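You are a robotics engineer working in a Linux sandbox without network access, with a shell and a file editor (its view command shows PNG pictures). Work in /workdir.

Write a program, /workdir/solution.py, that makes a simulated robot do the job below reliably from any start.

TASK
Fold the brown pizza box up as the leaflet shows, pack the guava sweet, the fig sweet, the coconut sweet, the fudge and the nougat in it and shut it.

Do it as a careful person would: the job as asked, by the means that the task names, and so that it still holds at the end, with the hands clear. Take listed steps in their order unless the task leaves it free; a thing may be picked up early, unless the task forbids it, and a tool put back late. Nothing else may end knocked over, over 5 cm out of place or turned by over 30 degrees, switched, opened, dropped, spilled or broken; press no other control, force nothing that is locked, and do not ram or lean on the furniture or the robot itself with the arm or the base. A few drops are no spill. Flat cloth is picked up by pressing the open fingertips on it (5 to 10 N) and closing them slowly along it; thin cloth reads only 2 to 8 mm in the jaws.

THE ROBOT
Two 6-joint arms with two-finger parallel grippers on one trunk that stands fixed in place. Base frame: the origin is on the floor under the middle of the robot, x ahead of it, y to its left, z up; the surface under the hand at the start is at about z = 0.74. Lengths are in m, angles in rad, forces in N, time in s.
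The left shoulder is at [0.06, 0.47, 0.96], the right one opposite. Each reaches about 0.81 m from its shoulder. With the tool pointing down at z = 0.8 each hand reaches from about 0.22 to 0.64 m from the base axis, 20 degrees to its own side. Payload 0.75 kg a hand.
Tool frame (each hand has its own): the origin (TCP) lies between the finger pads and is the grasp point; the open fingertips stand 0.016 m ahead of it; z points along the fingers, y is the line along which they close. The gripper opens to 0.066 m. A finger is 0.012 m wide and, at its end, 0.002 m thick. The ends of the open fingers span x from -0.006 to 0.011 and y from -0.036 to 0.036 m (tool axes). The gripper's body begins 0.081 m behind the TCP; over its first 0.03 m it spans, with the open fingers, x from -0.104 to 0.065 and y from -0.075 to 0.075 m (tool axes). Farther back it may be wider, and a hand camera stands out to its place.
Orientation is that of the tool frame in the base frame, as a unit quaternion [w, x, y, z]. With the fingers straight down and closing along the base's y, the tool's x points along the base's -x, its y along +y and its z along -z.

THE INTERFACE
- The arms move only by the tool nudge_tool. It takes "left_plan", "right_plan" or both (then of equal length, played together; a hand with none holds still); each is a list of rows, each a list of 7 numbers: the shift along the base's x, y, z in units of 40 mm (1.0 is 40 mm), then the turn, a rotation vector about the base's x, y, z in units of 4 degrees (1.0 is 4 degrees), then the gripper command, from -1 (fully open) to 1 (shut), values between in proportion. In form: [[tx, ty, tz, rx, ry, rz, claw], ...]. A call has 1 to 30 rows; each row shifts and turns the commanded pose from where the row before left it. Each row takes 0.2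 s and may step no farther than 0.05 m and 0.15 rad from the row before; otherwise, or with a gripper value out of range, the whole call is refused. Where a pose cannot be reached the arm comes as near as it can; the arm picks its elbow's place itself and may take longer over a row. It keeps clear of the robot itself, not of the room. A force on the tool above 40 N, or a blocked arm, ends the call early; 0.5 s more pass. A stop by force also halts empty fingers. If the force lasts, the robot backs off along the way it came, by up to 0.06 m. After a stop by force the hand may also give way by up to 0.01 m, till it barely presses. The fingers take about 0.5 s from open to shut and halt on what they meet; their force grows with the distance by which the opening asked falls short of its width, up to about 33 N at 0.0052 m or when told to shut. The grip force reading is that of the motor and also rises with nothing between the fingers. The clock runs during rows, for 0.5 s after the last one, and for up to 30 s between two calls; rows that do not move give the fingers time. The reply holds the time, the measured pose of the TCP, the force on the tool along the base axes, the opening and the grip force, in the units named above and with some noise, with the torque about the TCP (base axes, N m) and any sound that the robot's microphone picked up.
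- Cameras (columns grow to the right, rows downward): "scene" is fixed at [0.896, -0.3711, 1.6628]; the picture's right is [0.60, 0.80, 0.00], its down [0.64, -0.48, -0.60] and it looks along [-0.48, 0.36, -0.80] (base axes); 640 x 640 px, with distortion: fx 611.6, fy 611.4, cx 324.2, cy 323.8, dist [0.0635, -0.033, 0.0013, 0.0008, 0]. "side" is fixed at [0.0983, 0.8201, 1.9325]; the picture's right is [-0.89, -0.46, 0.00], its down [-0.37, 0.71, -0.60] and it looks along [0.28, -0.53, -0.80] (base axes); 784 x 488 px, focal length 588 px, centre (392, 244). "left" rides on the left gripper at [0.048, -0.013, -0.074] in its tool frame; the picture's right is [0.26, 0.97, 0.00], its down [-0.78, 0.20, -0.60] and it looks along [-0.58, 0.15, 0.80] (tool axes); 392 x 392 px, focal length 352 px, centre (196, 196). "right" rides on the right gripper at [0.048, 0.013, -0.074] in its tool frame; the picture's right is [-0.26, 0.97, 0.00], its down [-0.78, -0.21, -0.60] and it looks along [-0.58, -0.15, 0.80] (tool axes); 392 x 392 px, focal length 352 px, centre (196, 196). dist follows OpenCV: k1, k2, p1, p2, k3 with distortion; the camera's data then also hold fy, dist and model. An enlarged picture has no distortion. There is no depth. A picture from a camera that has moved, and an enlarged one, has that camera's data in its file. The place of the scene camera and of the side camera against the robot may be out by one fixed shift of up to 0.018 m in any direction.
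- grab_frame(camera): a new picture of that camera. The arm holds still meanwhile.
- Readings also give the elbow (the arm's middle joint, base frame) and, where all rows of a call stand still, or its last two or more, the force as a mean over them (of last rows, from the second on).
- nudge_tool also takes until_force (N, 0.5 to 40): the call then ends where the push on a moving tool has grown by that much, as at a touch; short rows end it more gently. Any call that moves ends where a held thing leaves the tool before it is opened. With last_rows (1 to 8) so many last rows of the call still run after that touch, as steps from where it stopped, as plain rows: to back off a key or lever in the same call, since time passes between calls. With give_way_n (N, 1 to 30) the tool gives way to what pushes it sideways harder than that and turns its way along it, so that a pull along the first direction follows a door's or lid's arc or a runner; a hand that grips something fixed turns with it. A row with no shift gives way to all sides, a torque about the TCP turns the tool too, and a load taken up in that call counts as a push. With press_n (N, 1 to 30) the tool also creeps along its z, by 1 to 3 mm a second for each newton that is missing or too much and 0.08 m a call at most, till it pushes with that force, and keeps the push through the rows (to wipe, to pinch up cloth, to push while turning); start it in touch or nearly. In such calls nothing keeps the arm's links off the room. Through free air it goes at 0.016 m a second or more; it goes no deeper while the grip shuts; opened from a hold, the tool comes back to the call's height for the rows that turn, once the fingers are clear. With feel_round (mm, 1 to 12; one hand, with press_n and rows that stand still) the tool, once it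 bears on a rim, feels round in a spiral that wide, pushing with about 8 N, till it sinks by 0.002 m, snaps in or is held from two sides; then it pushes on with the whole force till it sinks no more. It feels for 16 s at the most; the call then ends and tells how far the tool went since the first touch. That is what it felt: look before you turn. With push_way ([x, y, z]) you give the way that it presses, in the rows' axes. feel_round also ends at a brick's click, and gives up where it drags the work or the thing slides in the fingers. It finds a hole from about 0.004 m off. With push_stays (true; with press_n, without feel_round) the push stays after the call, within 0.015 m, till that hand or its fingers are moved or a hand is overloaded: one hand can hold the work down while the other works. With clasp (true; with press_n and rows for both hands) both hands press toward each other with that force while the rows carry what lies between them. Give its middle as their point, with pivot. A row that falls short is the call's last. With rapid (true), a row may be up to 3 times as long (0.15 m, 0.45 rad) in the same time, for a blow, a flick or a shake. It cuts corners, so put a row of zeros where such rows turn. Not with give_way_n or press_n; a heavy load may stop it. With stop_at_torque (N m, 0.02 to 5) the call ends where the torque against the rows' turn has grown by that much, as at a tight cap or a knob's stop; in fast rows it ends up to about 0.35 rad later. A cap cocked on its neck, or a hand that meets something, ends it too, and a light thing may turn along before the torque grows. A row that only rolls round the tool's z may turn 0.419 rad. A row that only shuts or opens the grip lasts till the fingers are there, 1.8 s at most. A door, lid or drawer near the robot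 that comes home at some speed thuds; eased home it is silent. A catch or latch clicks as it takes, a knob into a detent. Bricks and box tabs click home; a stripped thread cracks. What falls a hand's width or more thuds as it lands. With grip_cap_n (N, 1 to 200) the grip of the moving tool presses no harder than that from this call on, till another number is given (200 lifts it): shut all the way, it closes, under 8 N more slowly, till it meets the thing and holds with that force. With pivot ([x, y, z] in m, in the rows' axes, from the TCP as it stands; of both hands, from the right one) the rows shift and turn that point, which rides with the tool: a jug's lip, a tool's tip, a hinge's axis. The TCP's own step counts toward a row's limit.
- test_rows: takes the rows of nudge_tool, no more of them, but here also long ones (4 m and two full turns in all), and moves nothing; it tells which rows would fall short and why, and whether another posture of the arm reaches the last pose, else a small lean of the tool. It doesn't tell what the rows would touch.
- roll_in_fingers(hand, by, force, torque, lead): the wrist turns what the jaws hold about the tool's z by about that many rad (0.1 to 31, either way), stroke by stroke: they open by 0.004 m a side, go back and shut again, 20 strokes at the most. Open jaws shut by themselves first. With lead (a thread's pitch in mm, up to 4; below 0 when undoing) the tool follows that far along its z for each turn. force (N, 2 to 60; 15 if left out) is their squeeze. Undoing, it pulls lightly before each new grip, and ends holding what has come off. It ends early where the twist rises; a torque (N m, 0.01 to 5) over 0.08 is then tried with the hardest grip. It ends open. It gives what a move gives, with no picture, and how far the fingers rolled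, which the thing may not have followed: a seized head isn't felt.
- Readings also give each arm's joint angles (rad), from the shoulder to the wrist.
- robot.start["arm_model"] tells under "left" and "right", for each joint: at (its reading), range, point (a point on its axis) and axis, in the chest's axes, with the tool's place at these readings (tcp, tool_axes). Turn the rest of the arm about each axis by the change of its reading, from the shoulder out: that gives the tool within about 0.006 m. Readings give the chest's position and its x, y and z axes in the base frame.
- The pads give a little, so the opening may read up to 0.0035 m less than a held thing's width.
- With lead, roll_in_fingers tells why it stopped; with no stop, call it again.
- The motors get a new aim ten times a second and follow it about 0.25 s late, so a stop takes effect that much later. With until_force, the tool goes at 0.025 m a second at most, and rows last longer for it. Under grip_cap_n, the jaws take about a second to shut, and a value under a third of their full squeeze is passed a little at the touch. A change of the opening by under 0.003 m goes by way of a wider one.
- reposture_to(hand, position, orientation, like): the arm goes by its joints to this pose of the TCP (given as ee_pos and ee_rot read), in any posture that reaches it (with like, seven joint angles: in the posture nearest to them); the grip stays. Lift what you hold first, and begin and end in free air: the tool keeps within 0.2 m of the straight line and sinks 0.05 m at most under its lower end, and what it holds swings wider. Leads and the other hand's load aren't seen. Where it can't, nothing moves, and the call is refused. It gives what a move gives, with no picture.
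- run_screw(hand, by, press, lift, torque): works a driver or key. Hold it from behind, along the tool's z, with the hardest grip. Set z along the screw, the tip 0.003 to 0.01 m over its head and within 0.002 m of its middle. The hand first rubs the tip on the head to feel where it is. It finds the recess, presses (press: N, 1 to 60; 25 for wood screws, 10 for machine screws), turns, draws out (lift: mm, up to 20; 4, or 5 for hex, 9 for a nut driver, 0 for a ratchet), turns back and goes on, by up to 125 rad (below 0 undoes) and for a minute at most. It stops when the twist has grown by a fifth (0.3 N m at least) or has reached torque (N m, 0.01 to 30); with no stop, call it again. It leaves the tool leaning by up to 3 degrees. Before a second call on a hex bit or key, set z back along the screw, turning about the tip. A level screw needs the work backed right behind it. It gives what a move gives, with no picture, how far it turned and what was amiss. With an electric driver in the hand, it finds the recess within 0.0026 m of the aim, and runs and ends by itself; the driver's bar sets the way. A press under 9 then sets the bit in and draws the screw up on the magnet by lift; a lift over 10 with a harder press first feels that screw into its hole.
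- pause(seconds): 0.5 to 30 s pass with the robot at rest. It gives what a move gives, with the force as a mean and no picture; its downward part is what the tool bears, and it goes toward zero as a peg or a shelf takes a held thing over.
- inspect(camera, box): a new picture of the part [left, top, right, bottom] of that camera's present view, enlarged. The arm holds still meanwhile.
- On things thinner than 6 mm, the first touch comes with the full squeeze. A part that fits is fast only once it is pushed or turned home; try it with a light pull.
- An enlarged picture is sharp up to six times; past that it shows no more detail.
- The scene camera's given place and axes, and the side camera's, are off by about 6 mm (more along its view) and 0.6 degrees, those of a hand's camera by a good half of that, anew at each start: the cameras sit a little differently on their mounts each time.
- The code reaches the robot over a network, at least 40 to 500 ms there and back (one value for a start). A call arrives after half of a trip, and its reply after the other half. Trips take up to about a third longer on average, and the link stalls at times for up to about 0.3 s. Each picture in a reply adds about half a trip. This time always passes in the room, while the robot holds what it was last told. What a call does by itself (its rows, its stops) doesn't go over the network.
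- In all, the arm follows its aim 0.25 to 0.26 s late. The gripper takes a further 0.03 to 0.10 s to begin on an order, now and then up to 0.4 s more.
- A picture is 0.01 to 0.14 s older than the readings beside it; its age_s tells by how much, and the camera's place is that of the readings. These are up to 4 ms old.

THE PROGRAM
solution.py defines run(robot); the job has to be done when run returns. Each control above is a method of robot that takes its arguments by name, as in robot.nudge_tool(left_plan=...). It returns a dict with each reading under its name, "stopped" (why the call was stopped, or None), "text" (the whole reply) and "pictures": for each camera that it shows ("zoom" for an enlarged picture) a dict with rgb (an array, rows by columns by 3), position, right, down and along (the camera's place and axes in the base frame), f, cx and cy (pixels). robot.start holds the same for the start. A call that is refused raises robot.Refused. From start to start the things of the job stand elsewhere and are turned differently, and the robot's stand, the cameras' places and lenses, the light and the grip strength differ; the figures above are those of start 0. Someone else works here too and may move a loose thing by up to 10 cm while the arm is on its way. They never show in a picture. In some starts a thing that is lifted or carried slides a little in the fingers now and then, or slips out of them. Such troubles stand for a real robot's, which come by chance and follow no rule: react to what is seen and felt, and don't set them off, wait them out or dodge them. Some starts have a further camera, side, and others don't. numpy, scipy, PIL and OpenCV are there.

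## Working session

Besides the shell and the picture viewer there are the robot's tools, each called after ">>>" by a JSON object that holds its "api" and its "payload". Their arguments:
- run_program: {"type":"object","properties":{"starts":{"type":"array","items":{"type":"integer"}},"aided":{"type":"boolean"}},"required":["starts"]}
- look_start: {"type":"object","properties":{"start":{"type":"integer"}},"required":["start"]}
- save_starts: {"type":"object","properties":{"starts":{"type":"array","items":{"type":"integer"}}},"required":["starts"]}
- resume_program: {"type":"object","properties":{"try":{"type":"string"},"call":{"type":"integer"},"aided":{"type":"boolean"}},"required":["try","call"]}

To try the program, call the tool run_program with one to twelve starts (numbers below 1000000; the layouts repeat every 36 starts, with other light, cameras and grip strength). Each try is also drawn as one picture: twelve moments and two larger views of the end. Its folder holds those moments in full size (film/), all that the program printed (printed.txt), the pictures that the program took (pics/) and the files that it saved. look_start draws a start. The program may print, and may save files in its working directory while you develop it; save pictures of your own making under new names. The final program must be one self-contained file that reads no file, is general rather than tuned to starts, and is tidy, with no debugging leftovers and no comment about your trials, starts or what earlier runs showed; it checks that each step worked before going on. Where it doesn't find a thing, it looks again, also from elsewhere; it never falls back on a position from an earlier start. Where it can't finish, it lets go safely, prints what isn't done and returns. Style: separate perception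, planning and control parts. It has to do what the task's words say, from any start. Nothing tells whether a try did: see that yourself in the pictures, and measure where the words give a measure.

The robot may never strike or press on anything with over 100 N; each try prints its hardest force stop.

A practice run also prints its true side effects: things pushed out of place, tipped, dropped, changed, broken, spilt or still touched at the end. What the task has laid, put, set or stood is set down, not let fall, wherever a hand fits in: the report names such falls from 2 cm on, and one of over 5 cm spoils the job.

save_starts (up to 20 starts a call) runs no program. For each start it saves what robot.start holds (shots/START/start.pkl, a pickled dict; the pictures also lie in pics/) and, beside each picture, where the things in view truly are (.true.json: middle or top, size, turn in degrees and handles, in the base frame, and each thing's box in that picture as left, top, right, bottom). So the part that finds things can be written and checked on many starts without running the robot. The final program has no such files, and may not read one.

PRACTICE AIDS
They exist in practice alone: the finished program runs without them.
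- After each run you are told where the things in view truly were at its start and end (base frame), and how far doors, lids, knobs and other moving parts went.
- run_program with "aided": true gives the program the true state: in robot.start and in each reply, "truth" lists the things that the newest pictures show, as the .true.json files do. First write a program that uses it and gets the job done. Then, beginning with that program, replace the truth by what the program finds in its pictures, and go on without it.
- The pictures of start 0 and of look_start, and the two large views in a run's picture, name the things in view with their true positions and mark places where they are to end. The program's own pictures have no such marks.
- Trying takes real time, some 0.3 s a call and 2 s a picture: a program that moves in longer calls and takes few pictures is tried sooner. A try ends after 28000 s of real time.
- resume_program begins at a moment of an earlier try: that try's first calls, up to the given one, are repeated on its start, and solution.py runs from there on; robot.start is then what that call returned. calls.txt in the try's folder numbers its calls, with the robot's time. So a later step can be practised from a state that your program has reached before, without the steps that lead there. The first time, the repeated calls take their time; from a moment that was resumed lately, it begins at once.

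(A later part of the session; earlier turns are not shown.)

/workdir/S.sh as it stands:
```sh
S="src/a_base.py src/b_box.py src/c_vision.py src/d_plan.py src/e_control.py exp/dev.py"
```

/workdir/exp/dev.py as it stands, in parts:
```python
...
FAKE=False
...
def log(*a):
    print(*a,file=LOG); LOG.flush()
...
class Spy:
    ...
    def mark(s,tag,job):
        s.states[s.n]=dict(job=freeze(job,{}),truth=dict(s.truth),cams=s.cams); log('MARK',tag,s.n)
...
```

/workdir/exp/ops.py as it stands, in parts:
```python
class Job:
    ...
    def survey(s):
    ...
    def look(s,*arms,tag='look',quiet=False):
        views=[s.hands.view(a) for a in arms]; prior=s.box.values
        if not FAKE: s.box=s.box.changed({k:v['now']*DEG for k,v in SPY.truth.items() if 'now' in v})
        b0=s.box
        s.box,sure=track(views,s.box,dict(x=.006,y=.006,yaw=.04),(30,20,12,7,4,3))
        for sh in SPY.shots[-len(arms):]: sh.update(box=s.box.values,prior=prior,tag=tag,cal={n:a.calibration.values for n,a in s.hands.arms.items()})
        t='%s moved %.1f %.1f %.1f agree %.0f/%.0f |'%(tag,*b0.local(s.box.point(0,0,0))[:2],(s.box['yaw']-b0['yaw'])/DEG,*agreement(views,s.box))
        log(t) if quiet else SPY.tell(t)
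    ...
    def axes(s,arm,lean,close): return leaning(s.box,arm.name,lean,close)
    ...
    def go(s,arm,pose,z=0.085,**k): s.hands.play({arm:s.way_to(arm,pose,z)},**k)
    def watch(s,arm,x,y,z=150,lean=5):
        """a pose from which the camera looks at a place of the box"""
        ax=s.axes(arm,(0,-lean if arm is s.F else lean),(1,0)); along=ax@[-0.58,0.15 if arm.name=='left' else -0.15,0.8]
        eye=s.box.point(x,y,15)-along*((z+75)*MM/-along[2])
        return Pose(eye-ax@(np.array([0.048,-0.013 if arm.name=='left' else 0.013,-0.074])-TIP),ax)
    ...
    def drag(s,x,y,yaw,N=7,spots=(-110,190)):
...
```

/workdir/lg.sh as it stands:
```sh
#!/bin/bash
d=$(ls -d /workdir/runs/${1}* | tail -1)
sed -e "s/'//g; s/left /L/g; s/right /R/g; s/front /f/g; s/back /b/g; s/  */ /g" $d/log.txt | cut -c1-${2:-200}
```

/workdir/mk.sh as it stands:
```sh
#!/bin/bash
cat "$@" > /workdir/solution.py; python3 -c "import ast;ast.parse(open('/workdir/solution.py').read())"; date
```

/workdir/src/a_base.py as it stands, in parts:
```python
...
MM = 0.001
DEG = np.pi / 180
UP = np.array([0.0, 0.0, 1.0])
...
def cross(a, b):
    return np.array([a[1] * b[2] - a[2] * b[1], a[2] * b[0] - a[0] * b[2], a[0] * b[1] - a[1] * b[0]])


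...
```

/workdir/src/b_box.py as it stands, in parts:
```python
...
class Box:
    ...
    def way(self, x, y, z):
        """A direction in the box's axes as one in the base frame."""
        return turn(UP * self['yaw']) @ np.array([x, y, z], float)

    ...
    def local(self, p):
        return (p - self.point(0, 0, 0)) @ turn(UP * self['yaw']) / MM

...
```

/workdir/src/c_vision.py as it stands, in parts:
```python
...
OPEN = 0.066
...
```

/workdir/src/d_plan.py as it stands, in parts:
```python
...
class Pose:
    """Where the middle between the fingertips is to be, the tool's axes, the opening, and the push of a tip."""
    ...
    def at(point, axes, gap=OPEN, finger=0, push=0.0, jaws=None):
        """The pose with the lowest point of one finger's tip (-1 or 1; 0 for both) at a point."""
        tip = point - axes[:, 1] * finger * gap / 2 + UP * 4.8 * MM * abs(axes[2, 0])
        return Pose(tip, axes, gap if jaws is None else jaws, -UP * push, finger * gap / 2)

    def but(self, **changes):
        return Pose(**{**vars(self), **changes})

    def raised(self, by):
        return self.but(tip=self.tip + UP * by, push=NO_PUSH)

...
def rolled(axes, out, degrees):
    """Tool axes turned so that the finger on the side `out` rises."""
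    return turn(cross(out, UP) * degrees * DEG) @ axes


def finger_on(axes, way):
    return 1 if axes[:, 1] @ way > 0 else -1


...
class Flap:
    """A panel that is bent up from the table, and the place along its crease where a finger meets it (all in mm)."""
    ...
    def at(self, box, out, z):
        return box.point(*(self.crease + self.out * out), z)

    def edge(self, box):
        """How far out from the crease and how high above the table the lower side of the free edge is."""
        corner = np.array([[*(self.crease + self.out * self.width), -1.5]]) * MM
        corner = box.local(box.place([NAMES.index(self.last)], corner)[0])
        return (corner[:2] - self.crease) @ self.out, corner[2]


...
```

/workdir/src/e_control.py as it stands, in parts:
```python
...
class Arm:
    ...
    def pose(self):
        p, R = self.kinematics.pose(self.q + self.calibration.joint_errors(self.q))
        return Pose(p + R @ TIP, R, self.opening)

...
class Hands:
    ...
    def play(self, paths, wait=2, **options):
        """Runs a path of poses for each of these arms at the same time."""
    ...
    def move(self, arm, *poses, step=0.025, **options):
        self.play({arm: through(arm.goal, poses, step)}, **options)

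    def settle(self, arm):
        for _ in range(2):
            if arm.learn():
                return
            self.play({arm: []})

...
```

```bash
cd /workdir && for k in 4 30 27; do echo == $k; ./lg.sh 019_start$k 170 | grep -v "^\[\|TEXT\|coarse\|CALIB" | sed 's/ agree.*//' | awk '/^ pre/{p=$3" "$4" "$5; next}{print p" :: "$0; p=""}'; done
```

```text
== 4
 :: after drag moved -9.0 -11.0 -5.7
 :: MARK dragged 33
0.4 -1.9 -0.0 :: TWO roll -3 P 4 down 4 | u2.2 z-1.7 | u-0.2 z-2.2 a 0.0 | u-7.0 z8.9 [1.0] u-7.0 z8.9
0.1 0.0 -0.0 :: TWO roll -3 P 10 down 8 | u3.5 z-2.8 | u-0.5 z-2.8 a 1.0 | u-1.3 z3.8 [10.3, 11.0, 11.6, 12.6, 14.1] u-2.6 z6.5
-0.2 -1.7 0.2 :: TWO roll -3 P 18 down 8 | u3.6 z-2.9 | u-0.8 z-3.0 a 0.1 | u-1.6 z1.5 [6.5, 8.1, 9.4, 10.5, 12.3] u-3.7 z5.8
0.2 -2.3 0.4 :: TWO roll -3 P 20 down 16 | u3.0 z-3.0 | u-0.8 z-2.9 a 0.1 | u-1.7 z2.1 [7.2, 8.1, 8.9, 10.1, 12.0] u-3.3 z5.4
0.7 -1.6 0.6 :: TWO roll -20 P 4 down 4 | u3.6 z-2.3 | u-1.0 z-2.0 a 0.0 | u-6.0 z9.9 [1.3] u-6.0 z9.9
0.4 -0.1 0.0 :: TWO roll -20 P 10 down 8 | u3.6 z-2.6 | u-0.9 z-2.3 a 1.2 | u-1.5 z4.0 [10.0, 10.5, 11.0, 11.7, 13.0] u-1.9 z6.3
0.1 -0.0 0.1 :: TWO roll -20 P 18 down 8 | u2.9 z-2.4 | u-1.6 z-2.4 a -0.0 | u-1.9 z3.5 [8.2, 8.7, 9.4, 10.4, 12.0] u-3.1 z6.1
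0.7 -1.0 0.4 :: STOPPED #106 stopped in row 4 (Rhand): the force on the tool passed its limit at 40 N (the readings are from after the stop); the commanded pose is now the measured one
 :: SETBACK stopped in row 4 (Rhand): the force on the tool passed its limit at 40 N (the readings are from after the stop); the commanded pose is now the measured one ((0, 0
1.2 0.7 0.3 :: TWO roll -40 P 4 down 4 | u4.1 z-1.0 | u1.0 z-1.2 a 0.1 | u-6.4 z12.3 [0.1] u-6.4 z12.3
0.9 -0.9 0.3 :: TWO roll -40 P 10 down 8 | u2.8 z-1.5 | u-0.5 z-0.9 a 0.1 | u-13.0 z14.4 [0.1] u-13.0 z14.4
0.6 -6.1 0.3 :: STOPPED #126 stopped in row 4 (Rhand): the force on the tool passed its limit at 40 N (the readings are from after the stop); the commanded pose is now the measured one
 :: SETBACK stopped in row 4 (Rhand): the force on the tool passed its limit at 40 N (the readings are from after the stop); the commanded pose is now the measured one ((0, 0
2.8 0.2 0.0 :: STOPPED #133 stopped in row 4 (Rhand): the force on the tool passed its limit at 41 N (the readings are from after the stop); the commanded pose is now the measured one
 :: SETBACK stopped in row 4 (Rhand): the force on the tool passed its limit at 41 N (the readings are from after the stop); the commanded pose is now the measured one ((0, 0
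-3.0 0.5 -0.1 :: TWO roll -55 P 4 down 4 | u3.2 z-0.8 | u0.6 z-0.7 a 0.1 | u-6.6 z13.3 [0.0] u-6.6 z13.3
2.2 -1.7 -0.1 :: TWO roll -55 P 10 down 8 | u2.8 z-0.6 | u-0.6 z-0.7 a 0.0 | u-11.2 z14.4 [-0.0] u-11.2 z14.4
0.8 -6.8 -0.2 :: STOPPED #151 stopped in row 4 (Rhand): the force on the tool passed its limit at 40 N (the readings are from after the stop); the commanded pose is now the measured one
 :: SETBACK stopped in row 4 (Rhand): the force on the tool passed its limit at 40 N (the readings are from after the stop); the commanded pose is now the measured one ((0, 0
-0.4 -4.0 -0.3 :: STOPPED #157 stopped in row 4 (Rhand): the force on the tool passed its limit at 40 N (the readings are from after the stop); the commanded pose is now the measured one
 :: SETBACK stopped in row 4 (Rhand): the force on the tool passed its limit at 40 N (the readings are from after the stop); the commanded pose is now the measured one ((0, 0
== 30
 :: after drag moved 5.1 4.3 0.0
 :: MARK dragged 33
-0.7 -0.1 0.0 :: TWO roll -3 P 4 down 4 | u2.6 z0.5 | u0.9 z0.5 a 0.1 | u-0.1 z4.8 [4.7, 5.2, 5.9, 6.7, 7.8] u-1.0 z7.2
-0.5 0.9 -0.0 :: TWO roll -3 P 9 down 8 | u3.1 z0.4 | u0.6 z0.5 a 0.9 | u-0.7 z3.7 [4.4, 5.0, 5.7, 6.6, 8.0] u-2.8 z6.8
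-1.8 1.6 -0.4 :: TWO roll -3 P 16 down 8 | u4.2 z0.4 | u-5.8 z0.5 a 0.6 | u-24.7 z12.6 [1.2] u-24.7 z12.6
-6.2 1.7 -2.1 :: STOPPED #68 stopped in row 2 (Lhand): the force on the tool passed its limit at 40 N (the readings are from after the stop); the commanded pose is now the measured one
 :: SETBACK stopped in row 2 (Lhand): the force on the tool passed its limit at 40 N (the readings are from after the stop); the commanded pose is now the measured one ((0, -
-1.9 0.4 -0.7 :: TWO roll -12 P 4 down 4 | u4.6 z1.2 | u4.1 z1.2 a 0.9 | u-5.0 z11.2 [1.4] u-5.0 z11.2
-2.1 1.4 -0.7 :: TWO roll -12 P 9 down 8 | u5.5 z1.0 | u3.0 z0.5 a 1.4 | u-13.3 z11.5 [1.4] u-13.3 z11.5
-10.3 2.0 -2.2 :: TWO roll -12 P 16 down 8 | u5.3 z0.8 | u-17.0 z0.9 a 0.4 | u-25.1 z16.6 [0.0] u-25.1 z16.6
-0.2 -0.8 -1.0 :: STOPPED #98 stopped in row 3 (Lhand): the force on the tool passed its limit at 40 N (the readings are from after the stop); the commanded pose is now the measured one
 :: SETBACK stopped in row 3 (Lhand): the force on the tool passed its limit at 40 N (the readings are from after the stop); the commanded pose is now the measured one ((0, -
0.0 0.0 0.0 :: TWO roll 10 P 4 down 4 | u0.9 z0.6 | u0.1 z0.6 a 0.0 | u-11.7 z14.6 [0.0] u-11.7 z14.6
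0.0 0.0 0.0 :: TWO roll 10 P 9 down 8 | u3.8 z0.6 | u-0.7 z0.6 a 0.0 | u-18.6 z14.5 [0.0] u-18.6 z14.5
0.0 0.0 0.0 :: TWO roll 10 P 16 down 8 | u2.3 z0.5 | u-15.0 z0.7 a 0.0 | u-30.0 z17.8 [-0.0] u-30.0 z17.8
0.0 0.0 0.0 :: STOPPED #125 stopped in row 3 (Lhand): the force on the tool passed its limit at 44 N (the readings are from after the stop); the commanded pose is now the measured one
 :: SETBACK stopped in row 3 (Lhand): the force on the tool passed its limit at 44 N (the readings are from after the stop); the commanded pose is now the measured one ((0, -
== 27
 :: after drag moved -8.5 1.1 4.9
 :: MARK dragged 33
2.2 -0.3 0.1 :: ONE r0 -4.5 cap 8 tq 0.8 | u3.5 z-3.4 | u2.1 z-2.9 gap 51.3 grip 4.0 | u-5.8 z5.0 gap 47.4 [9.2, 9.4, 9.4, 9.4, 9.4] gap 47.4
7.7 0.2 1.5 :: ONE r0 -3.0 cap 8 tq -1.0 | u6.1 z-3.5 | u-0.3 z-2.9 gap 55.8 grip 7.3 | u-1.2 z6.0 gap 55.5 [10.6, 10.8, 10.8, 10.8, 10.8] gap 55.2
2.8 0.0 0.5 :: ONE r0 -1.5 cap 8 tq -1.0 | u3.7 z-2.1 | u-0.2 z-1.8 gap 60.9 grip 5.2 | u-11.4 z4.5 gap 48.6 [0.7] gap 48.6
0.3 -2.8 0.1 :: ONE r0 -4.5 cap 15 tq 0.7 | u2.9 z-3.5 | u-0.1 z-2.7 gap 49.2 grip 11.3 | u-8.6 z4.8 gap 44.7 [9.0, 9.1, 9.1, 9.1, 9.1] gap 44.7
3.8 -0.1 -0.9 :: ONE r0 -3.0 cap 15 tq 0.6 | u2.9 z-3.4 | u-6.6 z-3.1 gap 50.1 grip 2.7 | u-9.0 z4.9 gap 46.8 [8.8, 9.0, 9.0, 9.0, 9.0] gap 45.9
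1.3 -0.0 -0.3 :: ONE r0 -1.5 cap 15 tq -1.1 | u1.8 z-2.6 | u-10.2 z-2.5 gap 48.9 grip 3.3 | u-26.5 z2.3 gap 30.3 [0.1] gap 30.3
2.0 -0.0 -0.1 :: ONE r0 -4.5 cap 24 tq 0.8 | u2.9 z-3.4 | u-9.1 z-2.9 gap 36.6 grip 12.4 | u-47.0 z-0.3 gap 0.0 [0.0] gap 0.0
3.1 -0.0 -0.5 :: ONE r0 -3.0 cap 24 tq 0.7 | u2.7 z-3.5 | u-7.9 z-2.7 gap 45.6 grip 22.4 | u-12.8 z5.1 gap 43.2 [8.9, 9.0, 9.0, 9.0, 8.9] gap 42.9
3.5 -0.0 -0.5 :: ONE r0 -1.5 cap 24 tq -1.2 | u2.2 z-2.7 | u-11.4 z-1.9 gap 45.9 grip 23.2 | u-36.9 z1.2 gap 12.6 [0.1] gap 12.6
```

```bash
cd /workdir && cat > exp/e13.py <<'EOF'
def ang(name): return SPY.truth.get(name,{'now':0})['now']
def where(j,arm,flap):
    p=arm.pose(); o=j.box.way(*flap.out,0); k=finger_on(p.axes,o); t=[j.box.local(p.tip+p.axes[:,1]*s*p.gap/2) for s in(k,-k)]
    return 'u%.1f z%.1f/%.1f g%.1f f%.1f'%((t[0][:2]-flap.crease)@flap.out-flap.width,t[0][2],t[1][2],p.gap*1000,arm.grip)
def one(j,arm,flap,r0,cap,N=20,top=25):
    h=j.hands; o=j.box.way(*flap.out,0); ax=j.axes(arm,(0,0),flap.out); k=finger_on(ax,o); g0=min(OPEN,(flap.width+21)*MM)
    def O(z,push=0.0,jaws=None): return Pose.at(flap.at(j.box,flap.edge(j.box)[0]+3,z),rolled(ax,o,r0),g0,k,push,jaws).but(finger=0.0)
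    j.go(arm,O(7),z=0.05,grip_cap_n=200); h.settle(arm); j.look(arm,tag='  pre',quiet=True)
    h.move(arm,O(3),O(-1,N),wait=0); a=where(j,arm,flap); tq=np.array(SPY.r[arm.name+'_ft_torque'])@cross(o,UP)
    h.play({arm:[O(-1,N,0)]},grip_cap_n=cap,wait=0); b=where(j,arm,flap); g=arm.opening
    now=arm.pose(); pivot=now.tip-now.axes[:,1]*k*g/2; pivot[2]=j.box['z']+2*MM
    def I(r): return Pose.at(pivot+UP*max(0,g*np.sin(-r*DEG)-0.003),rolled(ax,o,r),g-0.003*(max(r,0)/30)**2,-k,N,0).but(finger=-k*g/2*np.clip((r-r0)/4,0,1))
    h.play({arm:[I(r) for r in (r0+1,r0+2,r0+3,r0+4.5,4,10,17,top)]},wait=0); c=where(j,arm,flap); top=[ang(flap.name),ang(flap.last)]
    last=arm.goal; g=min(OPEN,arm.opening+0.005)
    h.play({arm:[last.but(push=last.push/2),last.raised(0.003).but(gap=g),last.raised(0.02).but(gap=g)]},wait=0)
    h.move(arm,O(40),grip_cap_n=200); j.look(arm,tag='  post',quiet=True)
    log('ONE',flap.name,'r0 %.1f cap %d tq %.1f |'%(r0,cap,tq),a,'|',b,'|',c,top,'SET',ang(flap.last))
def main(robot):
    global JOB
    JOB=j=Job(robot); h=j.hands; x0=SPY.truth0['centre'][0] if FAKE else SPY.truth['box']['centre'][0]; j.survey(); F,H=j.F,j.H
    j.drag(0.39,0.07,np.pi); robot.mark('dragged',j); cap=7 if int(x0*1000)%2 else 10
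    for arm,flap in ((F,Flap('left side',-55)),(F,Flap('right side',-30)),(F,Flap('wall top',0,'inner wall')),(H,Flap('left lid wing',255)),(H,Flap('right lid wing',255)),(H,Flap('lid flap',0))):
        if flap.name=='left lid wing': j.go(F,j.watch(F,0,-100))
        for r0 in (-4.2,-5.2,-3.2):
            try: one(j,arm,flap,r0,cap)
            except Setback as e:
                log('SETBACK',flap.name,str(e)[:60]); h.move(arm,arm.pose().raised(0.03).but(gap=OPEN)); j.look(arm,tag='  post',quiet=True)
            if FAKE or ang(flap.last)>4: break
EOF
. ./S.sh; ./mk.sh $S exp/ops.py exp/e13.py; for k in 4 21; do echo $k; python3 fake.py $k 2>&1 | awk '{$1=$1};1' | sed 's/NEAR [0-9]*//' | sort | uniq -c | cut -c1-160; done; python3 -c "
import pickle
L=pickle.load(open('layouts.pkl','rb'))
print([(k,int(L[k]['brown pizza box']['centre'][0]*1000)%2) for k in (0,4,9,17,21,24,27,30)])"
```

```text
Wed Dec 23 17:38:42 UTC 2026
4
      1 time 129.4 calls 82
21
      1 time 126.39999999999996 calls 82
[(0, 0), (4, 0), (9, 1), (17, 0), (21, 0), (24, 0), (27, 0), (30, 0)]
```

```bash
cd /workdir && sed -i "s|cap=7 if int(x0\*1000)%2 else 10|cap=7 if int(x0*500)%2 else 10|" exp/e13.py; . ./S.sh; ./mk.sh $S exp/ops.py exp/e13.py; python3 -c "
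import pickle
L=pickle.load(open('layouts.pkl','rb'))
print([(k,int(L[k]['brown pizza box']['centre'][0]*500)%2) for k in (0,4,9,17,21,24,27,30)])"
```

```text
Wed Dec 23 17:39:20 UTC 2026
[(0, 1), (4, 0), (9, 0), (17, 0), (21, 1), (24, 0), (27, 0), (30, 0)]
```

>>> {"api": "run_program", "payload": {"starts": [0,4,17,21,27,30], "aided": true}}

```text
start 0: the program ran to its end; ended at 346 s after 197 calls; force stops 6, the hardest at 46 N; side effects: none; picture: runs/020_start0/film.png
truly, at the start (base frame, m): brown pizza box middle [0.454, 0.057, 0.741], turned -173.0 degrees; guava sweet middle [0.345, 0.392, 0.753], turned -28.0 degrees; brown pizza box inside top [0.454, 0.055, 0.743], turned -173.0 degrees; fig sweet middle [0.481, 0.362, 0.754], turned 159.0 degrees; coconut sweet middle [0.449, 0.479, 0.751], turned -16.0 degrees; fudge middle [0.4, -0.388, 0.752], turned -64.0 degrees; nougat middle [0.537, -0.393, 0.752], turned 78.0 degrees; brown pizza box right back ear middle [0.354, -0.076, 0.741], turned to 0.0 degrees (shut 90.0, open 0.0); brown pizza box right side middle [0.339, 0.043, 0.741], turned to 0.0 degrees (shut 90.0, open 0.0); brown pizza box back wall middle [0.469, -0.063, 0.741], turned to -0.0 degrees (shut 90.0, open 0.0); brown pizza box right lid wing middle [0.378, -0.194, 0.741], turned to 0.0 degrees (shut 90.0, open 0.0); brown pizza box inner wall middle [0.433, 0.231, 0.741], turned to 0.0 degrees (shut 90.0, open 0.0); brown pizza box lid middle [0.483, -0.177, 0.741], turned to 0.0 degrees (shut 90.0, open 0.0); brown pizza box wall top middle [0.436, 0.204, 0.741], turned to -0.0 degrees (shut 90.0, open 0.0); brown pizza box front wall middle [0.439, 0.177, 0.741], turned to -0.0 degrees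 (shut 90.0, open 0.0); brown pizza box left front ear middle [0.554, 0.193, 0.741], turned to -0.0 degrees (shut 90.0, open 0.0)
truly, at the end (base frame, m): brown pizza box middle [0.397, 0.065, 0.742], turned -178.0 degrees; guava sweet middle [0.345, 0.392, 0.753], turned -28.0 degrees; brown pizza box inside top [0.397, 0.063, 0.743], turned -178.0 degrees; fig sweet middle [0.481, 0.362, 0.754], turned 159.0 degrees; coconut sweet middle [0.449, 0.479, 0.751], turned -16.0 degrees; fudge middle [0.4, -0.388, 0.752], turned -64.0 degrees; nougat middle [0.537, -0.393, 0.752], turned 78.0 degrees; brown pizza box lid flap middle [0.41, -0.282, 0.742], turned to 0.4 degrees (shut 90.0, open 0.0); brown pizza box lid middle [0.406, -0.171, 0.741], turned to 0.1 degrees (shut 90.0, open 0.0); brown pizza box left lid wing middle [0.512, -0.171, 0.742], turned to 1.0 degrees (shut 90.0, open 0.0); brown pizza box right lid wing middle [0.3, -0.178, 0.742], turned to 1.1 degrees (shut 90.0, open 0.0); brown pizza box inner wall middle [0.391, 0.24, 0.742], turned to 0.3 degrees (shut 90.0, open 0.0); brown pizza box wall top middle [0.392, 0.213, 0.742], turned to 1.0 degrees (shut 90.0, open 0.0); brown pizza box back wall middle [0.402, -0.056, 0.742], turned to -0.2 degrees (shut 90.0, open 0.0); brown pizza box front wall middle [0.393, 0.186, 0.742], turned to -0.0 degrees (shut 90.0, open 0.0); brown pizza box right front ear middle [0.277, 0.183, 0.742], turned to 0.0 degrees (shut 90.0, open 0.0)
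truly, parts that move: brown pizza box right back ear turns from 90 (shut) to 0 (open) degrees: 0 at the start, 0 to 0.5 on the way, 0.5 at the end; brown pizza box right side turns from 90 (shut) to 0 (open) degrees: 0 at the start, 0 to 0.6 on the way, 0.6 at the end; brown pizza box back wall turns from 90 (shut) to 0 (open) degrees: -0 at the start, -0.2 to 0.1 on the way, -0.2 at the end; brown pizza box right lid wing turns from 90 (shut) to 0 (open) degrees: 0 at the start, 0 to 1.2 on the way, 1.1 at the end; brown pizza box inner wall turns from 90 (shut) to 0 (open) degrees: 0 at the start, 0 to 0.4 on the way, 0.3 at the end; brown pizza box lid turns from 90 (shut) to 0 (open) degrees: 0 at the start, -0.1 to 0.2 on the way, 0.1 at the end; brown pizza box wall top turns from 90 (shut) to 0 (open) degrees: -0 at the start, -0 to 1.2 on the way, 1 at the end; brown pizza box front wall turns from 90 (shut) to 0 (open) degrees: -0 at the start, -0.1 to 0.1 on the way, -0 at the end

start 4: the program ran to its end; ended at 289 s after 168 calls; force stops 8, the hardest at 46 N; side effects: none; picture: runs/020_start4/film.png
truly, at the start (base frame, m): brown pizza box middle [0.436, 0.158, 0.741], turned 157.0 degrees; guava sweet middle [0.529, 0.48, 0.753], turned 157.0 degrees; brown pizza box inside top [0.435, 0.156, 0.743], turned 157.0 degrees; fig sweet middle [0.327, 0.514, 0.754], turned -31.0 degrees; coconut sweet middle [0.658, 0.344, 0.751], turned -115.0 degrees; fudge middle [0.543, -0.277, 0.752], turned -166.0 degrees; nougat middle [0.645, -0.154, 0.752], turned -66.0 degrees; brown pizza box right lid wing middle [0.245, -0.022, 0.741], turned to 0.0 degrees (shut 90.0, open 0.0); brown pizza box lid middle [0.344, -0.06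, 0.741], turned to 0.0 degrees (shut 90.0, open 0.0); brown pizza box right back ear middle [0.283, 0.092, 0.741], turned to 0.0 degrees (shut 90.0, open 0.0); brown pizza box lid flap middle [0.301, -0.162, 0.741], turned to 0.0 degrees (shut 90.0, open 0.0); brown pizza box back wall middle [0.389, 0.047, 0.741], turned to -0.0 degrees (shut 90.0, open 0.0); brown pizza box left lid wing middle [0.44, -0.104, 0.741], turned to 0.0 degrees (shut 90.0, open 0.0); brown pizza box right front ear middle [0.377, 0.316, 0.741], turned to -0.0 degrees (shut 90.0, open 0.0); brown pizza box right side middle [0.33, 0.203, 0.741], turned to 0.0 degrees (shut 90.0, open 0.0); brown pizza box left back ear middle [0.496, 0.002, 0.741], turned to 0.0 degrees (shut 90.0, open 0.0)
truly, at the end (base frame, m): brown pizza box middle [0.404, 0.055, 0.742], turned 173.0 degrees; guava sweet middle [0.529, 0.48, 0.753], turned 157.0 degrees; brown pizza box inside top [0.404, 0.054, 0.743], turned 173.0 degrees; fig sweet middle [0.327, 0.514, 0.754], turned -31.0 degrees; coconut sweet middle [0.658, 0.344, 0.751], turned -115.0 degrees; fudge middle [0.543, -0.277, 0.752], turned -166.0 degrees; nougat middle [0.645, -0.154, 0.752], turned -66.0 degrees; brown pizza box lid flap middle [0.361, -0.289, 0.742], turned to -0.0 degrees (shut 90.0, open 0.0); brown pizza box lid middle [0.375, -0.179, 0.742], turned to 0.0 degrees (shut 90.0, open 0.0); brown pizza box left lid wing middle [0.48, -0.195, 0.742], turned to 0.2 degrees (shut 90.0, open 0.0); brown pizza box right lid wing middle [0.27, -0.169, 0.742], turned to 0.3 degrees (shut 90.0, open 0.0); brown pizza box inner wall middle [0.425, 0.229, 0.743], turned to 4.5 degrees (shut 90.0, open 0.0); brown pizza box wall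 top middle [0.422, 0.202, 0.742], turned to -0.1 degrees (shut 90.0, open 0.0); brown pizza box back wall middle [0.389, -0.064, 0.742], turned to -0.0 degrees (shut 90.0, open 0.0); brown pizza box front wall middle [0.419, 0.175, 0.742], turned to -0.0 degrees (shut 90.0, open 0.0); brown pizza box right front ear middle [0.304, 0.191, 0.742], turned to 0.1 degrees (shut 90.0, open 0.0)
truly, parts that move: brown pizza box right lid wing turns from 90 (shut) to 0 (open) degrees: 0 at the start, 0 to 0.3 on the way, 0.3 at the end; brown pizza box lid turns from 90 (shut) to 0 (open) degrees: 0 at the start, 0 to 0.1 on the way, 0 at the end; brown pizza box right back ear turns from 90 (shut) to 0 (open) degrees: 0 at the start, 0 to 0.1 on the way, 0.1 at the end; brown pizza box lid flap turns from 90 (shut) to 0 (open) degrees: 0 at the start, -0.3 to 0.4 on the way, -0 at the end; brown pizza box back wall turns from 90 (shut) to 0 (open) degrees: -0 at the start, -0.2 to -0 on the way, -0 at the end; brown pizza box left lid wing turns from 90 (shut) to 0 (open) degrees: 0 at the start, 0 to 0.4 on the way, 0.2 at the end; brown pizza box right front ear turns from 90 (shut) to 0 (open) degrees: -0 at the start, -0 to 0.1 on the way, 0.1 at the end; brown pizza box right side turns from 90 (shut) to 0 (open) degrees: 0 at the start, 0 to 0.1 on the way, 0.1 at the end

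start 17: the program ran to its end; ended at 365 s after 195 calls; force stops 7, the hardest at 48 N; side effects: none; picture: runs/020_start17/film.png
truly, at the start (base frame, m): brown pizza box middle [0.432, 0.068, 0.741], turned -179.0 degrees; guava sweet middle [0.324, 0.336, 0.753], turned -68.0 degrees; brown pizza box inside top [0.432, 0.066, 0.743], turned -179.0 degrees; fig sweet middle [0.67, 0.281, 0.754], turned 24.0 degrees; coconut sweet middle [0.441, 0.438, 0.751], turned 33.0 degrees; fudge middle [0.42, -0.486, 0.752], turned 167.0 degrees; nougat middle [0.561, -0.375, 0.752], turned -139.0 degrees; brown pizza box right lid wing middle [0.331, -0.174, 0.741], turned to 0.0 degrees (shut 90.0, open 0.0); brown pizza box right back ear middle [0.319, -0.055, 0.741], turned to 0.0 degrees (shut 90.0, open 0.0); brown pizza box right front ear middle [0.314, 0.188, 0.741], turned to -0.0 degrees (shut 90.0, open 0.0); brown pizza box wall top middle [0.429, 0.216, 0.741], turned to -0.0 degrees (shut 90.0, open 0.0); brown pizza box inner wall middle [0.428, 0.243, 0.741], turned to 0.0 degrees (shut 90.0, open 0.0); brown pizza box lid middle [0.437, -0.169, 0.741], turned to 0.0 degrees (shut 90.0, open 0.0); brown pizza box front wall middle [0.429, 0.188, 0.741], turned to -0.0 degrees (shut 90.0, open 0.0); brown pizza box back wall middle [0.434, -0.053, 0.741], turned to -0.0 degrees (shut 90.0, open 0.0); brown pizza box right side middle [0.316, 0.065, 0.741], turned to 0.0 degrees (shut 90.0, open 0.0)
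truly, at the end (base frame, m): brown pizza box middle [0.388, 0.071, 0.742], turned -180.0 degrees; guava sweet middle [0.324, 0.336, 0.753], turned -68.0 degrees; brown pizza box inside top [0.388, 0.069, 0.743], turned -180.0 degrees; fig sweet middle [0.67, 0.281, 0.754], turned 24.0 degrees; coconut sweet middle [0.441, 0.438, 0.751], turned 33.0 degrees; fudge middle [0.42, -0.486, 0.752], turned 167.0 degrees; nougat middle [0.561, -0.375, 0.752], turned -139.0 degrees; brown pizza box lid flap middle [0.389, -0.276, 0.746], turned to 14.7 degrees (shut 90.0, open 0.0); brown pizza box lid middle [0.389, -0.165, 0.741], turned to 0.0 degrees (shut 90.0, open 0.0); brown pizza box left lid wing middle [0.494, -0.168, 0.742], turned to 0.4 degrees (shut 90.0, open 0.0); brown pizza box right lid wing middle [0.283, -0.169, 0.742], turned to 0.3 degrees (shut 90.0, open 0.0); brown pizza box inner wall middle [0.388, 0.246, 0.742], turned to 1.5 degrees (shut 90.0, open 0.0); brown pizza box wall top middle [0.388, 0.219, 0.742], turned to 0.6 degrees (shut 90.0, open 0.0); brown pizza box front wall middle [0.388, 0.192, 0.742], turned to -0.0 degrees (shut 90.0, open 0.0); brown pizza box back wall middle [0.388, -0.05, 0.742], turned to -0.0 degrees (shut 90.0, open 0.0); brown pizza box right front ear middle [0.272, 0.193, 0.742], turned to 0.8 degrees (shut 90.0, open 0.0)
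truly, parts that move: brown pizza box right lid wing turns from 90 (shut) to 0 (open) degrees: 0 at the start, 0 to 0.3 on the way, 0.3 at the end; brown pizza box right back ear turns from 90 (shut) to 0 (open) degrees: 0 at the start, 0 to 0.6 on the way, 0.5 at the end; brown pizza box right front ear turns from 90 (shut) to 0 (open) degrees: -0 at the start, -0 to 2.5 on the way, 0.8 at the end; brown pizza box wall top turns from 90 (shut) to 0 (open) degrees: -0 at the start, -0.1 to 11.7 on the way, 0.6 at the end; brown pizza box inner wall turns from 90 (shut) to 0 (open) degrees: 0 at the start, 0 to 17.2 on the way, 1.5 at the end; brown pizza box lid turns from 90 (shut) to 0 (open) degrees: 0 at the start, -0.2 to 0.2 on the way, 0 at the end; brown pizza box front wall turns from 90 (shut) to 0 (open) degrees: -0 at the start, -0.2 to 0.2 on the way, -0 at the end; brown pizza box back wall turns from 90 (shut) to 0 (open) degrees: -0 at the start, -1 to 0.1 on the way, -0 at the end

start 21: the program ran to its end; ended at 310 s after 192 calls; force stops 8, the hardest at 46 N; side effects: none; picture: runs/020_start21/film.png
truly, at the start (base frame, m): brown pizza box middle [0.378, 0.045, 0.741], turned 177.0 degrees; guava sweet middle [0.395, 0.319, 0.753], turned 160.0 degrees; brown pizza box inside top [0.378, 0.043, 0.743], turned 177.0 degrees; fig sweet middle [0.641, 0.31, 0.754], turned 119.0 degrees; coconut sweet middle [0.6, 0.223, 0.751], turned 162.0 degrees; fudge middle [0.325, -0.486, 0.752], turned -142.0 degrees; nougat middle [0.581, -0.479, 0.752], turned 166.0 degrees; brown pizza box lid middle [0.366, -0.191, 0.741], turned to 0.0 degrees (shut 90.0, open 0.0); brown pizza box left lid wing middle [0.471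, -0.2, 0.741], turned to 0.0 degrees (shut 90.0, open 0.0); brown pizza box back wall middle [0.372, -0.076, 0.741], turned to -0.0 degrees (shut 90.0, open 0.0); brown pizza box right lid wing middle [0.26, -0.189, 0.741], turned to 0.0 degrees (shut 90.0, open 0.0); brown pizza box lid flap middle [0.36, -0.302, 0.741], turned to 0.0 degrees (shut 90.0, open 0.0); brown pizza box left back ear middle [0.487, -0.081, 0.741], turned to 0.0 degrees (shut 90.0, open 0.0); brown pizza box right front ear middle [0.268, 0.173, 0.741], turned to -0.0 degrees (shut 90.0, open 0.0); brown pizza box right back ear middle [0.256, -0.07, 0.741], turned to 0.0 degrees (shut 90.0, open 0.0); brown pizza box front wall middle [0.384, 0.165, 0.741], turned to -0.0 degrees (shut 90.0, open 0.0)
truly, at the end (base frame, m): brown pizza box middle [0.371, 0.049, 0.742], turned 177.0 degrees; guava sweet middle [0.395, 0.319, 0.753], turned 160.0 degrees; brown pizza box inside top [0.371, 0.047, 0.743], turned 177.0 degrees; fig sweet middle [0.641, 0.31, 0.754], turned 119.0 degrees; coconut sweet middle [0.6, 0.223, 0.751], turned 162.0 degrees; fudge middle [0.325, -0.486, 0.752], turned -142.0 degrees; nougat middle [0.581, -0.479, 0.752], turned 166.0 degrees; brown pizza box lid flap middle [0.355, -0.298, 0.742], turned to -0.3 degrees (shut 90.0, open 0.0); brown pizza box lid middle [0.36, -0.187, 0.742], turned to 0.1 degrees (shut 90.0, open 0.0); brown pizza box left lid wing middle [0.466, -0.195, 0.742], turned to 0.5 degrees (shut 90.0, open 0.0); brown pizza box right lid wing middle [0.255, -0.186, 0.742], turned to 0.4 degrees (shut 90.0, open 0.0); brown pizza box inner wall middle [0.38, 0.224, 0.742], turned to -1.3 degrees (shut 90.0, open 0.0); brown pizza box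 wall top middle [0.378, 0.197, 0.742], turned to 2.6 degrees (shut 90.0, open 0.0); brown pizza box back wall middle [0.366, -0.072, 0.742], turned to -0.0 degrees (shut 90.0, open 0.0); brown pizza box front wall middle [0.377, 0.169, 0.742], turned to -0.0 degrees (shut 90.0, open 0.0); brown pizza box right front ear middle [0.262, 0.176, 0.742], turned to 0.2 degrees (shut 90.0, open 0.0)
truly, parts that move: brown pizza box lid turns from 90 (shut) to 0 (open) degrees: 0 at the start, -0.1 to 0.1 on the way, 0.1 at the end; brown pizza box left lid wing turns from 90 (shut) to 0 (open) degrees: 0 at the start, 0 to 0.5 on the way, 0.5 at the end; brown pizza box back wall turns from 90 (shut) to 0 (open) degrees: -0 at the start, -0.1 to 0.1 on the way, -0 at the end; brown pizza box right lid wing turns from 90 (shut) to 0 (open) degrees: 0 at the start, 0 to 0.4 on the way, 0.4 at the end; brown pizza box lid flap turns from 90 (shut) to 0 (open) degrees: 0 at the start, -0.3 to 0.2 on the way, -0.3 at the end; brown pizza box left back ear turns from 90 (shut) to 0 (open) degrees: 0 at the start, 0 to 0.2 on the way, 0.2 at the end; brown pizza box right front ear turns from 90 (shut) to 0 (open) degrees: -0 at the start, -0 to 0.2 on the way, 0.2 at the end; brown pizza box right back ear turns from 90 (shut) to 0 (open) degrees: 0 at the start, 0 to 0.3 on the way, 0.3 at the end

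start 27: the program ran to its end; ended at 270 s after 151 calls; force stops 3, the hardest at 45 N; side effects: none; picture: runs/020_start27/film.png
truly, at the start (base frame, m): brown pizza box middle [0.424, 0.071, 0.741], turned -168.0 degrees; guava sweet middle [0.403, 0.412, 0.753], turned -15.0 degrees; brown pizza box inside top [0.424, 0.069, 0.743], turned -168.0 degrees; fig sweet middle [0.555, 0.354, 0.754], turned -85.0 degrees; coconut sweet middle [0.682, 0.355, 0.751], turned -150.0 degrees; fudge middle [0.47, -0.369, 0.752], turned -141.0 degrees; nougat middle [0.661, -0.326, 0.752], turned -27.0 degrees; brown pizza box right lid wing middle [0.37, -0.185, 0.741], turned to 0.0 degrees (shut 90.0, open 0.0); brown pizza box lid middle [0.472, -0.16, 0.741], turned to 0.0 degrees (shut 90.0, open 0.0); brown pizza box right back ear middle [0.336, -0.071, 0.741], turned to 0.0 degrees (shut 90.0, open 0.0); brown pizza box back wall middle [0.449, -0.047, 0.741], turned to -0.0 degrees (shut 90.0, open 0.0); brown pizza box lid flap middle [0.495, -0.269, 0.741], turned to 0.0 degrees (shut 90.0, open 0.0); brown pizza box left lid wing middle [0.577, -0.142, 0.741], turned to 0.0 degrees (shut 90.0, open 0.0); brown pizza box left back ear middle [0.562, -0.023, 0.741], turned to 0.0 degrees (shut 90.0, open 0.0); brown pizza box right side middle [0.311, 0.047, 0.741], turned to 0.0 degrees (shut 90.0, open 0.0); brown pizza box left side middle [0.537, 0.095, 0.741], turned to 0.0 degrees (shut 90.0, open 0.0)
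truly, at the end (base frame, m): brown pizza box middle [0.403, 0.079, 0.742], turned -173.0 degrees; guava sweet middle [0.403, 0.412, 0.753], turned -15.0 degrees; brown pizza box inside top [0.403, 0.077, 0.743], turned -173.0 degrees; fig sweet middle [0.555, 0.354, 0.754], turned -85.0 degrees; coconut sweet middle [0.682, 0.355, 0.751], turned -150.0 degrees; fudge middle [0.47, -0.369, 0.752], turned -141.0 degrees; nougat middle [0.661, -0.326, 0.752], turned -27.0 degrees; brown pizza box lid flap middle [0.445, -0.265, 0.746], turned to 12.6 degrees (shut 90.0, open 0.0); brown pizza box lid middle [0.432, -0.155, 0.741], turned to 0.0 degrees (shut 90.0, open 0.0); brown pizza box left lid wing middle [0.537, -0.146, 0.743], turned to 5.3 degrees (shut 90.0, open 0.0); brown pizza box right lid wing middle [0.327, -0.172, 0.742], turned to 0.2 degrees (shut 90.0, open 0.0); brown pizza box inner wall middle [0.381, 0.253, 0.743], turned to 1.8 degrees (shut 90.0, open 0.0); brown pizza box wall top middle [0.385, 0.226, 0.742], turned to 2.0 degrees (shut 90.0, open 0.0); brown pizza box front wall middle [0.388, 0.199, 0.742], turned to 0.0 degrees (shut 90.0, open 0.0); brown pizza box right front ear middle [0.274, 0.187, 0.747], turned to 0.1 degrees (shut 90.0, open 0.0); brown pizza box back wall middle [0.417, -0.041, 0.742], turned to -0.0 degrees (shut 90.0, open 0.0)
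truly, parts that move: brown pizza box right lid wing turns from 90 (shut) to 0 (open) degrees: 0 at the start, 0 to 0.2 on the way, 0.2 at the end; brown pizza box lid turns from 90 (shut) to 0 (open) degrees: 0 at the start, 0 to 0.1 on the way, 0 at the end; brown pizza box right back ear turns from 90 (shut) to 0 (open) degrees: 0 at the start, 0 to 0.2 on the way, 0.2 at the end; brown pizza box back wall turns from 90 (shut) to 0 (open) degrees: -0 at the start, -0.1 to 0.1 on the way, -0 at the end; brown pizza box lid flap turns from 90 (shut) to 0 (open) degrees: 0 at the start, 0 to 36.4 on the way, 12.6 at the end; brown pizza box left lid wing turns from 90 (shut) to 0 (open) degrees: 0 at the start, 0 to 5.3 on the way, 5.3 at the end; brown pizza box left back ear turns from 90 (shut) to 0 (open) degrees: 0 at the start, 0 to 0 on the way, 0 at the end; brown pizza box right side turns from 90 (shut) to 0 (open) degrees: 0 at the start, 0 to 36.1 on the way, 13 at the end

start 30: the program ran to its end; ended at 284 s after 157 calls; force stops 6, the hardest at 47 N; side effects: none; picture: runs/020_start30/film.png
truly, at the start (base frame, m): brown pizza box middle [0.34, 0.019, 0.741], turned -178.0 degrees; guava sweet middle [0.309, 0.355, 0.753], turned -172.0 degrees; brown pizza box inside top [0.34, 0.017, 0.743], turned -178.0 degrees; fig sweet middle [0.333, 0.448, 0.754], turned -75.0 degrees; coconut sweet middle [0.545, 0.314, 0.751], turned -12.0 degrees; fudge middle [0.355, -0.457, 0.752], turned -75.0 degrees; nougat middle [0.451, -0.381, 0.752], turned -135.0 degrees; brown pizza box inner wall middle [0.335, 0.194, 0.741], turned to 0.0 degrees (shut 90.0, open 0.0); brown pizza box wall top middle [0.336, 0.167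, 0.741], turned to -0.0 degrees (shut 90.0, open 0.0); brown pizza box front wall middle [0.337, 0.14, 0.741], turned to -0.0 degrees (shut 90.0, open 0.0); brown pizza box left front ear middle [0.452, 0.144, 0.741], turned to -0.0 degrees (shut 90.0, open 0.0); brown pizza box back wall middle [0.343, -0.102, 0.741], turned to -0.0 degrees (shut 90.0, open 0.0); brown pizza box lid middle [0.346, -0.217, 0.741], turned to 0.0 degrees (shut 90.0, open 0.0); brown pizza box right back ear middle [0.228, -0.104, 0.741], turned to 0.0 degrees (shut 90.0, open 0.0); brown pizza box right lid wing middle [0.241, -0.223, 0.741], turned to 0.0 degrees (shut 90.0, open 0.0); brown pizza box right front ear middle [0.221, 0.138, 0.741], turned to -0.0 degrees (shut 90.0, open 0.0)
truly, at the end (base frame, m): brown pizza box middle [0.388, 0.066, 0.742], turned -179.0 degrees; guava sweet middle [0.309, 0.355, 0.753], turned -172.0 degrees; brown pizza box inside top [0.388, 0.064, 0.743], turned -179.0 degrees; fig sweet middle [0.333, 0.448, 0.754], turned -75.0 degrees; coconut sweet middle [0.545, 0.314, 0.751], turned -12.0 degrees; fudge middle [0.355, -0.457, 0.752], turned -75.0 degrees; nougat middle [0.451, -0.381, 0.752], turned -135.0 degrees; brown pizza box lid flap middle [0.391, -0.281, 0.745], turned to 10.5 degrees (shut 90.0, open 0.0); brown pizza box lid middle [0.39, -0.17, 0.741], turned to 0.0 degrees (shut 90.0, open 0.0); brown pizza box left lid wing middle [0.496, -0.172, 0.742], turned to 0.2 degrees (shut 90.0, open 0.0); brown pizza box right lid wing middle [0.285, -0.175, 0.742], turned to 0.8 degrees (shut 90.0, open 0.0); brown pizza box inner wall middle [0.386, 0.241, 0.744], turned to 4.8 degrees (shut 90.0, open 0.0); brown pizza box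 wall top middle [0.387, 0.214, 0.742], turned to 1.1 degrees (shut 90.0, open 0.0); brown pizza box front wall middle [0.387, 0.187, 0.742], turned to -0.0 degrees (shut 90.0, open 0.0); brown pizza box back wall middle [0.389, -0.055, 0.742], turned to -0.0 degrees (shut 90.0, open 0.0); brown pizza box right front ear middle [0.271, 0.187, 0.742], turned to 0.1 degrees (shut 90.0, open 0.0)
truly, parts that move: brown pizza box inner wall turns from 90 (shut) to 0 (open) degrees: 0 at the start, 0 to 20.7 on the way, 4.8 at the end; brown pizza box wall top turns from 90 (shut) to 0 (open) degrees: -0 at the start, -0.3 to 14.4 on the way, 1.1 at the end; brown pizza box front wall turns from 90 (shut) to 0 (open) degrees: -0 at the start, -0.2 to -0 on the way, -0 at the end; brown pizza box left front ear turns from 90 (shut) to 0 (open) degrees: -0 at the start, -0 to 0.1 on the way, 0.1 at the end; brown pizza box back wall turns from 90 (shut) to 0 (open) degrees: -0 at the start, -0.1 to 0.1 on the way, -0 at the end; brown pizza box lid turns from 90 (shut) to 0 (open) degrees: 0 at the start, -0.1 to 0.1 on the way, 0 at the end; brown pizza box right back ear turns from 90 (shut) to 0 (open) degrees: 0 at the start, 0 to 0.2 on the way, 0.2 at the end; brown pizza box right lid wing turns from 90 (shut) to 0 (open) degrees: 0 at the start, 0 to 0.8 on the way, 0.8 at the end
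```

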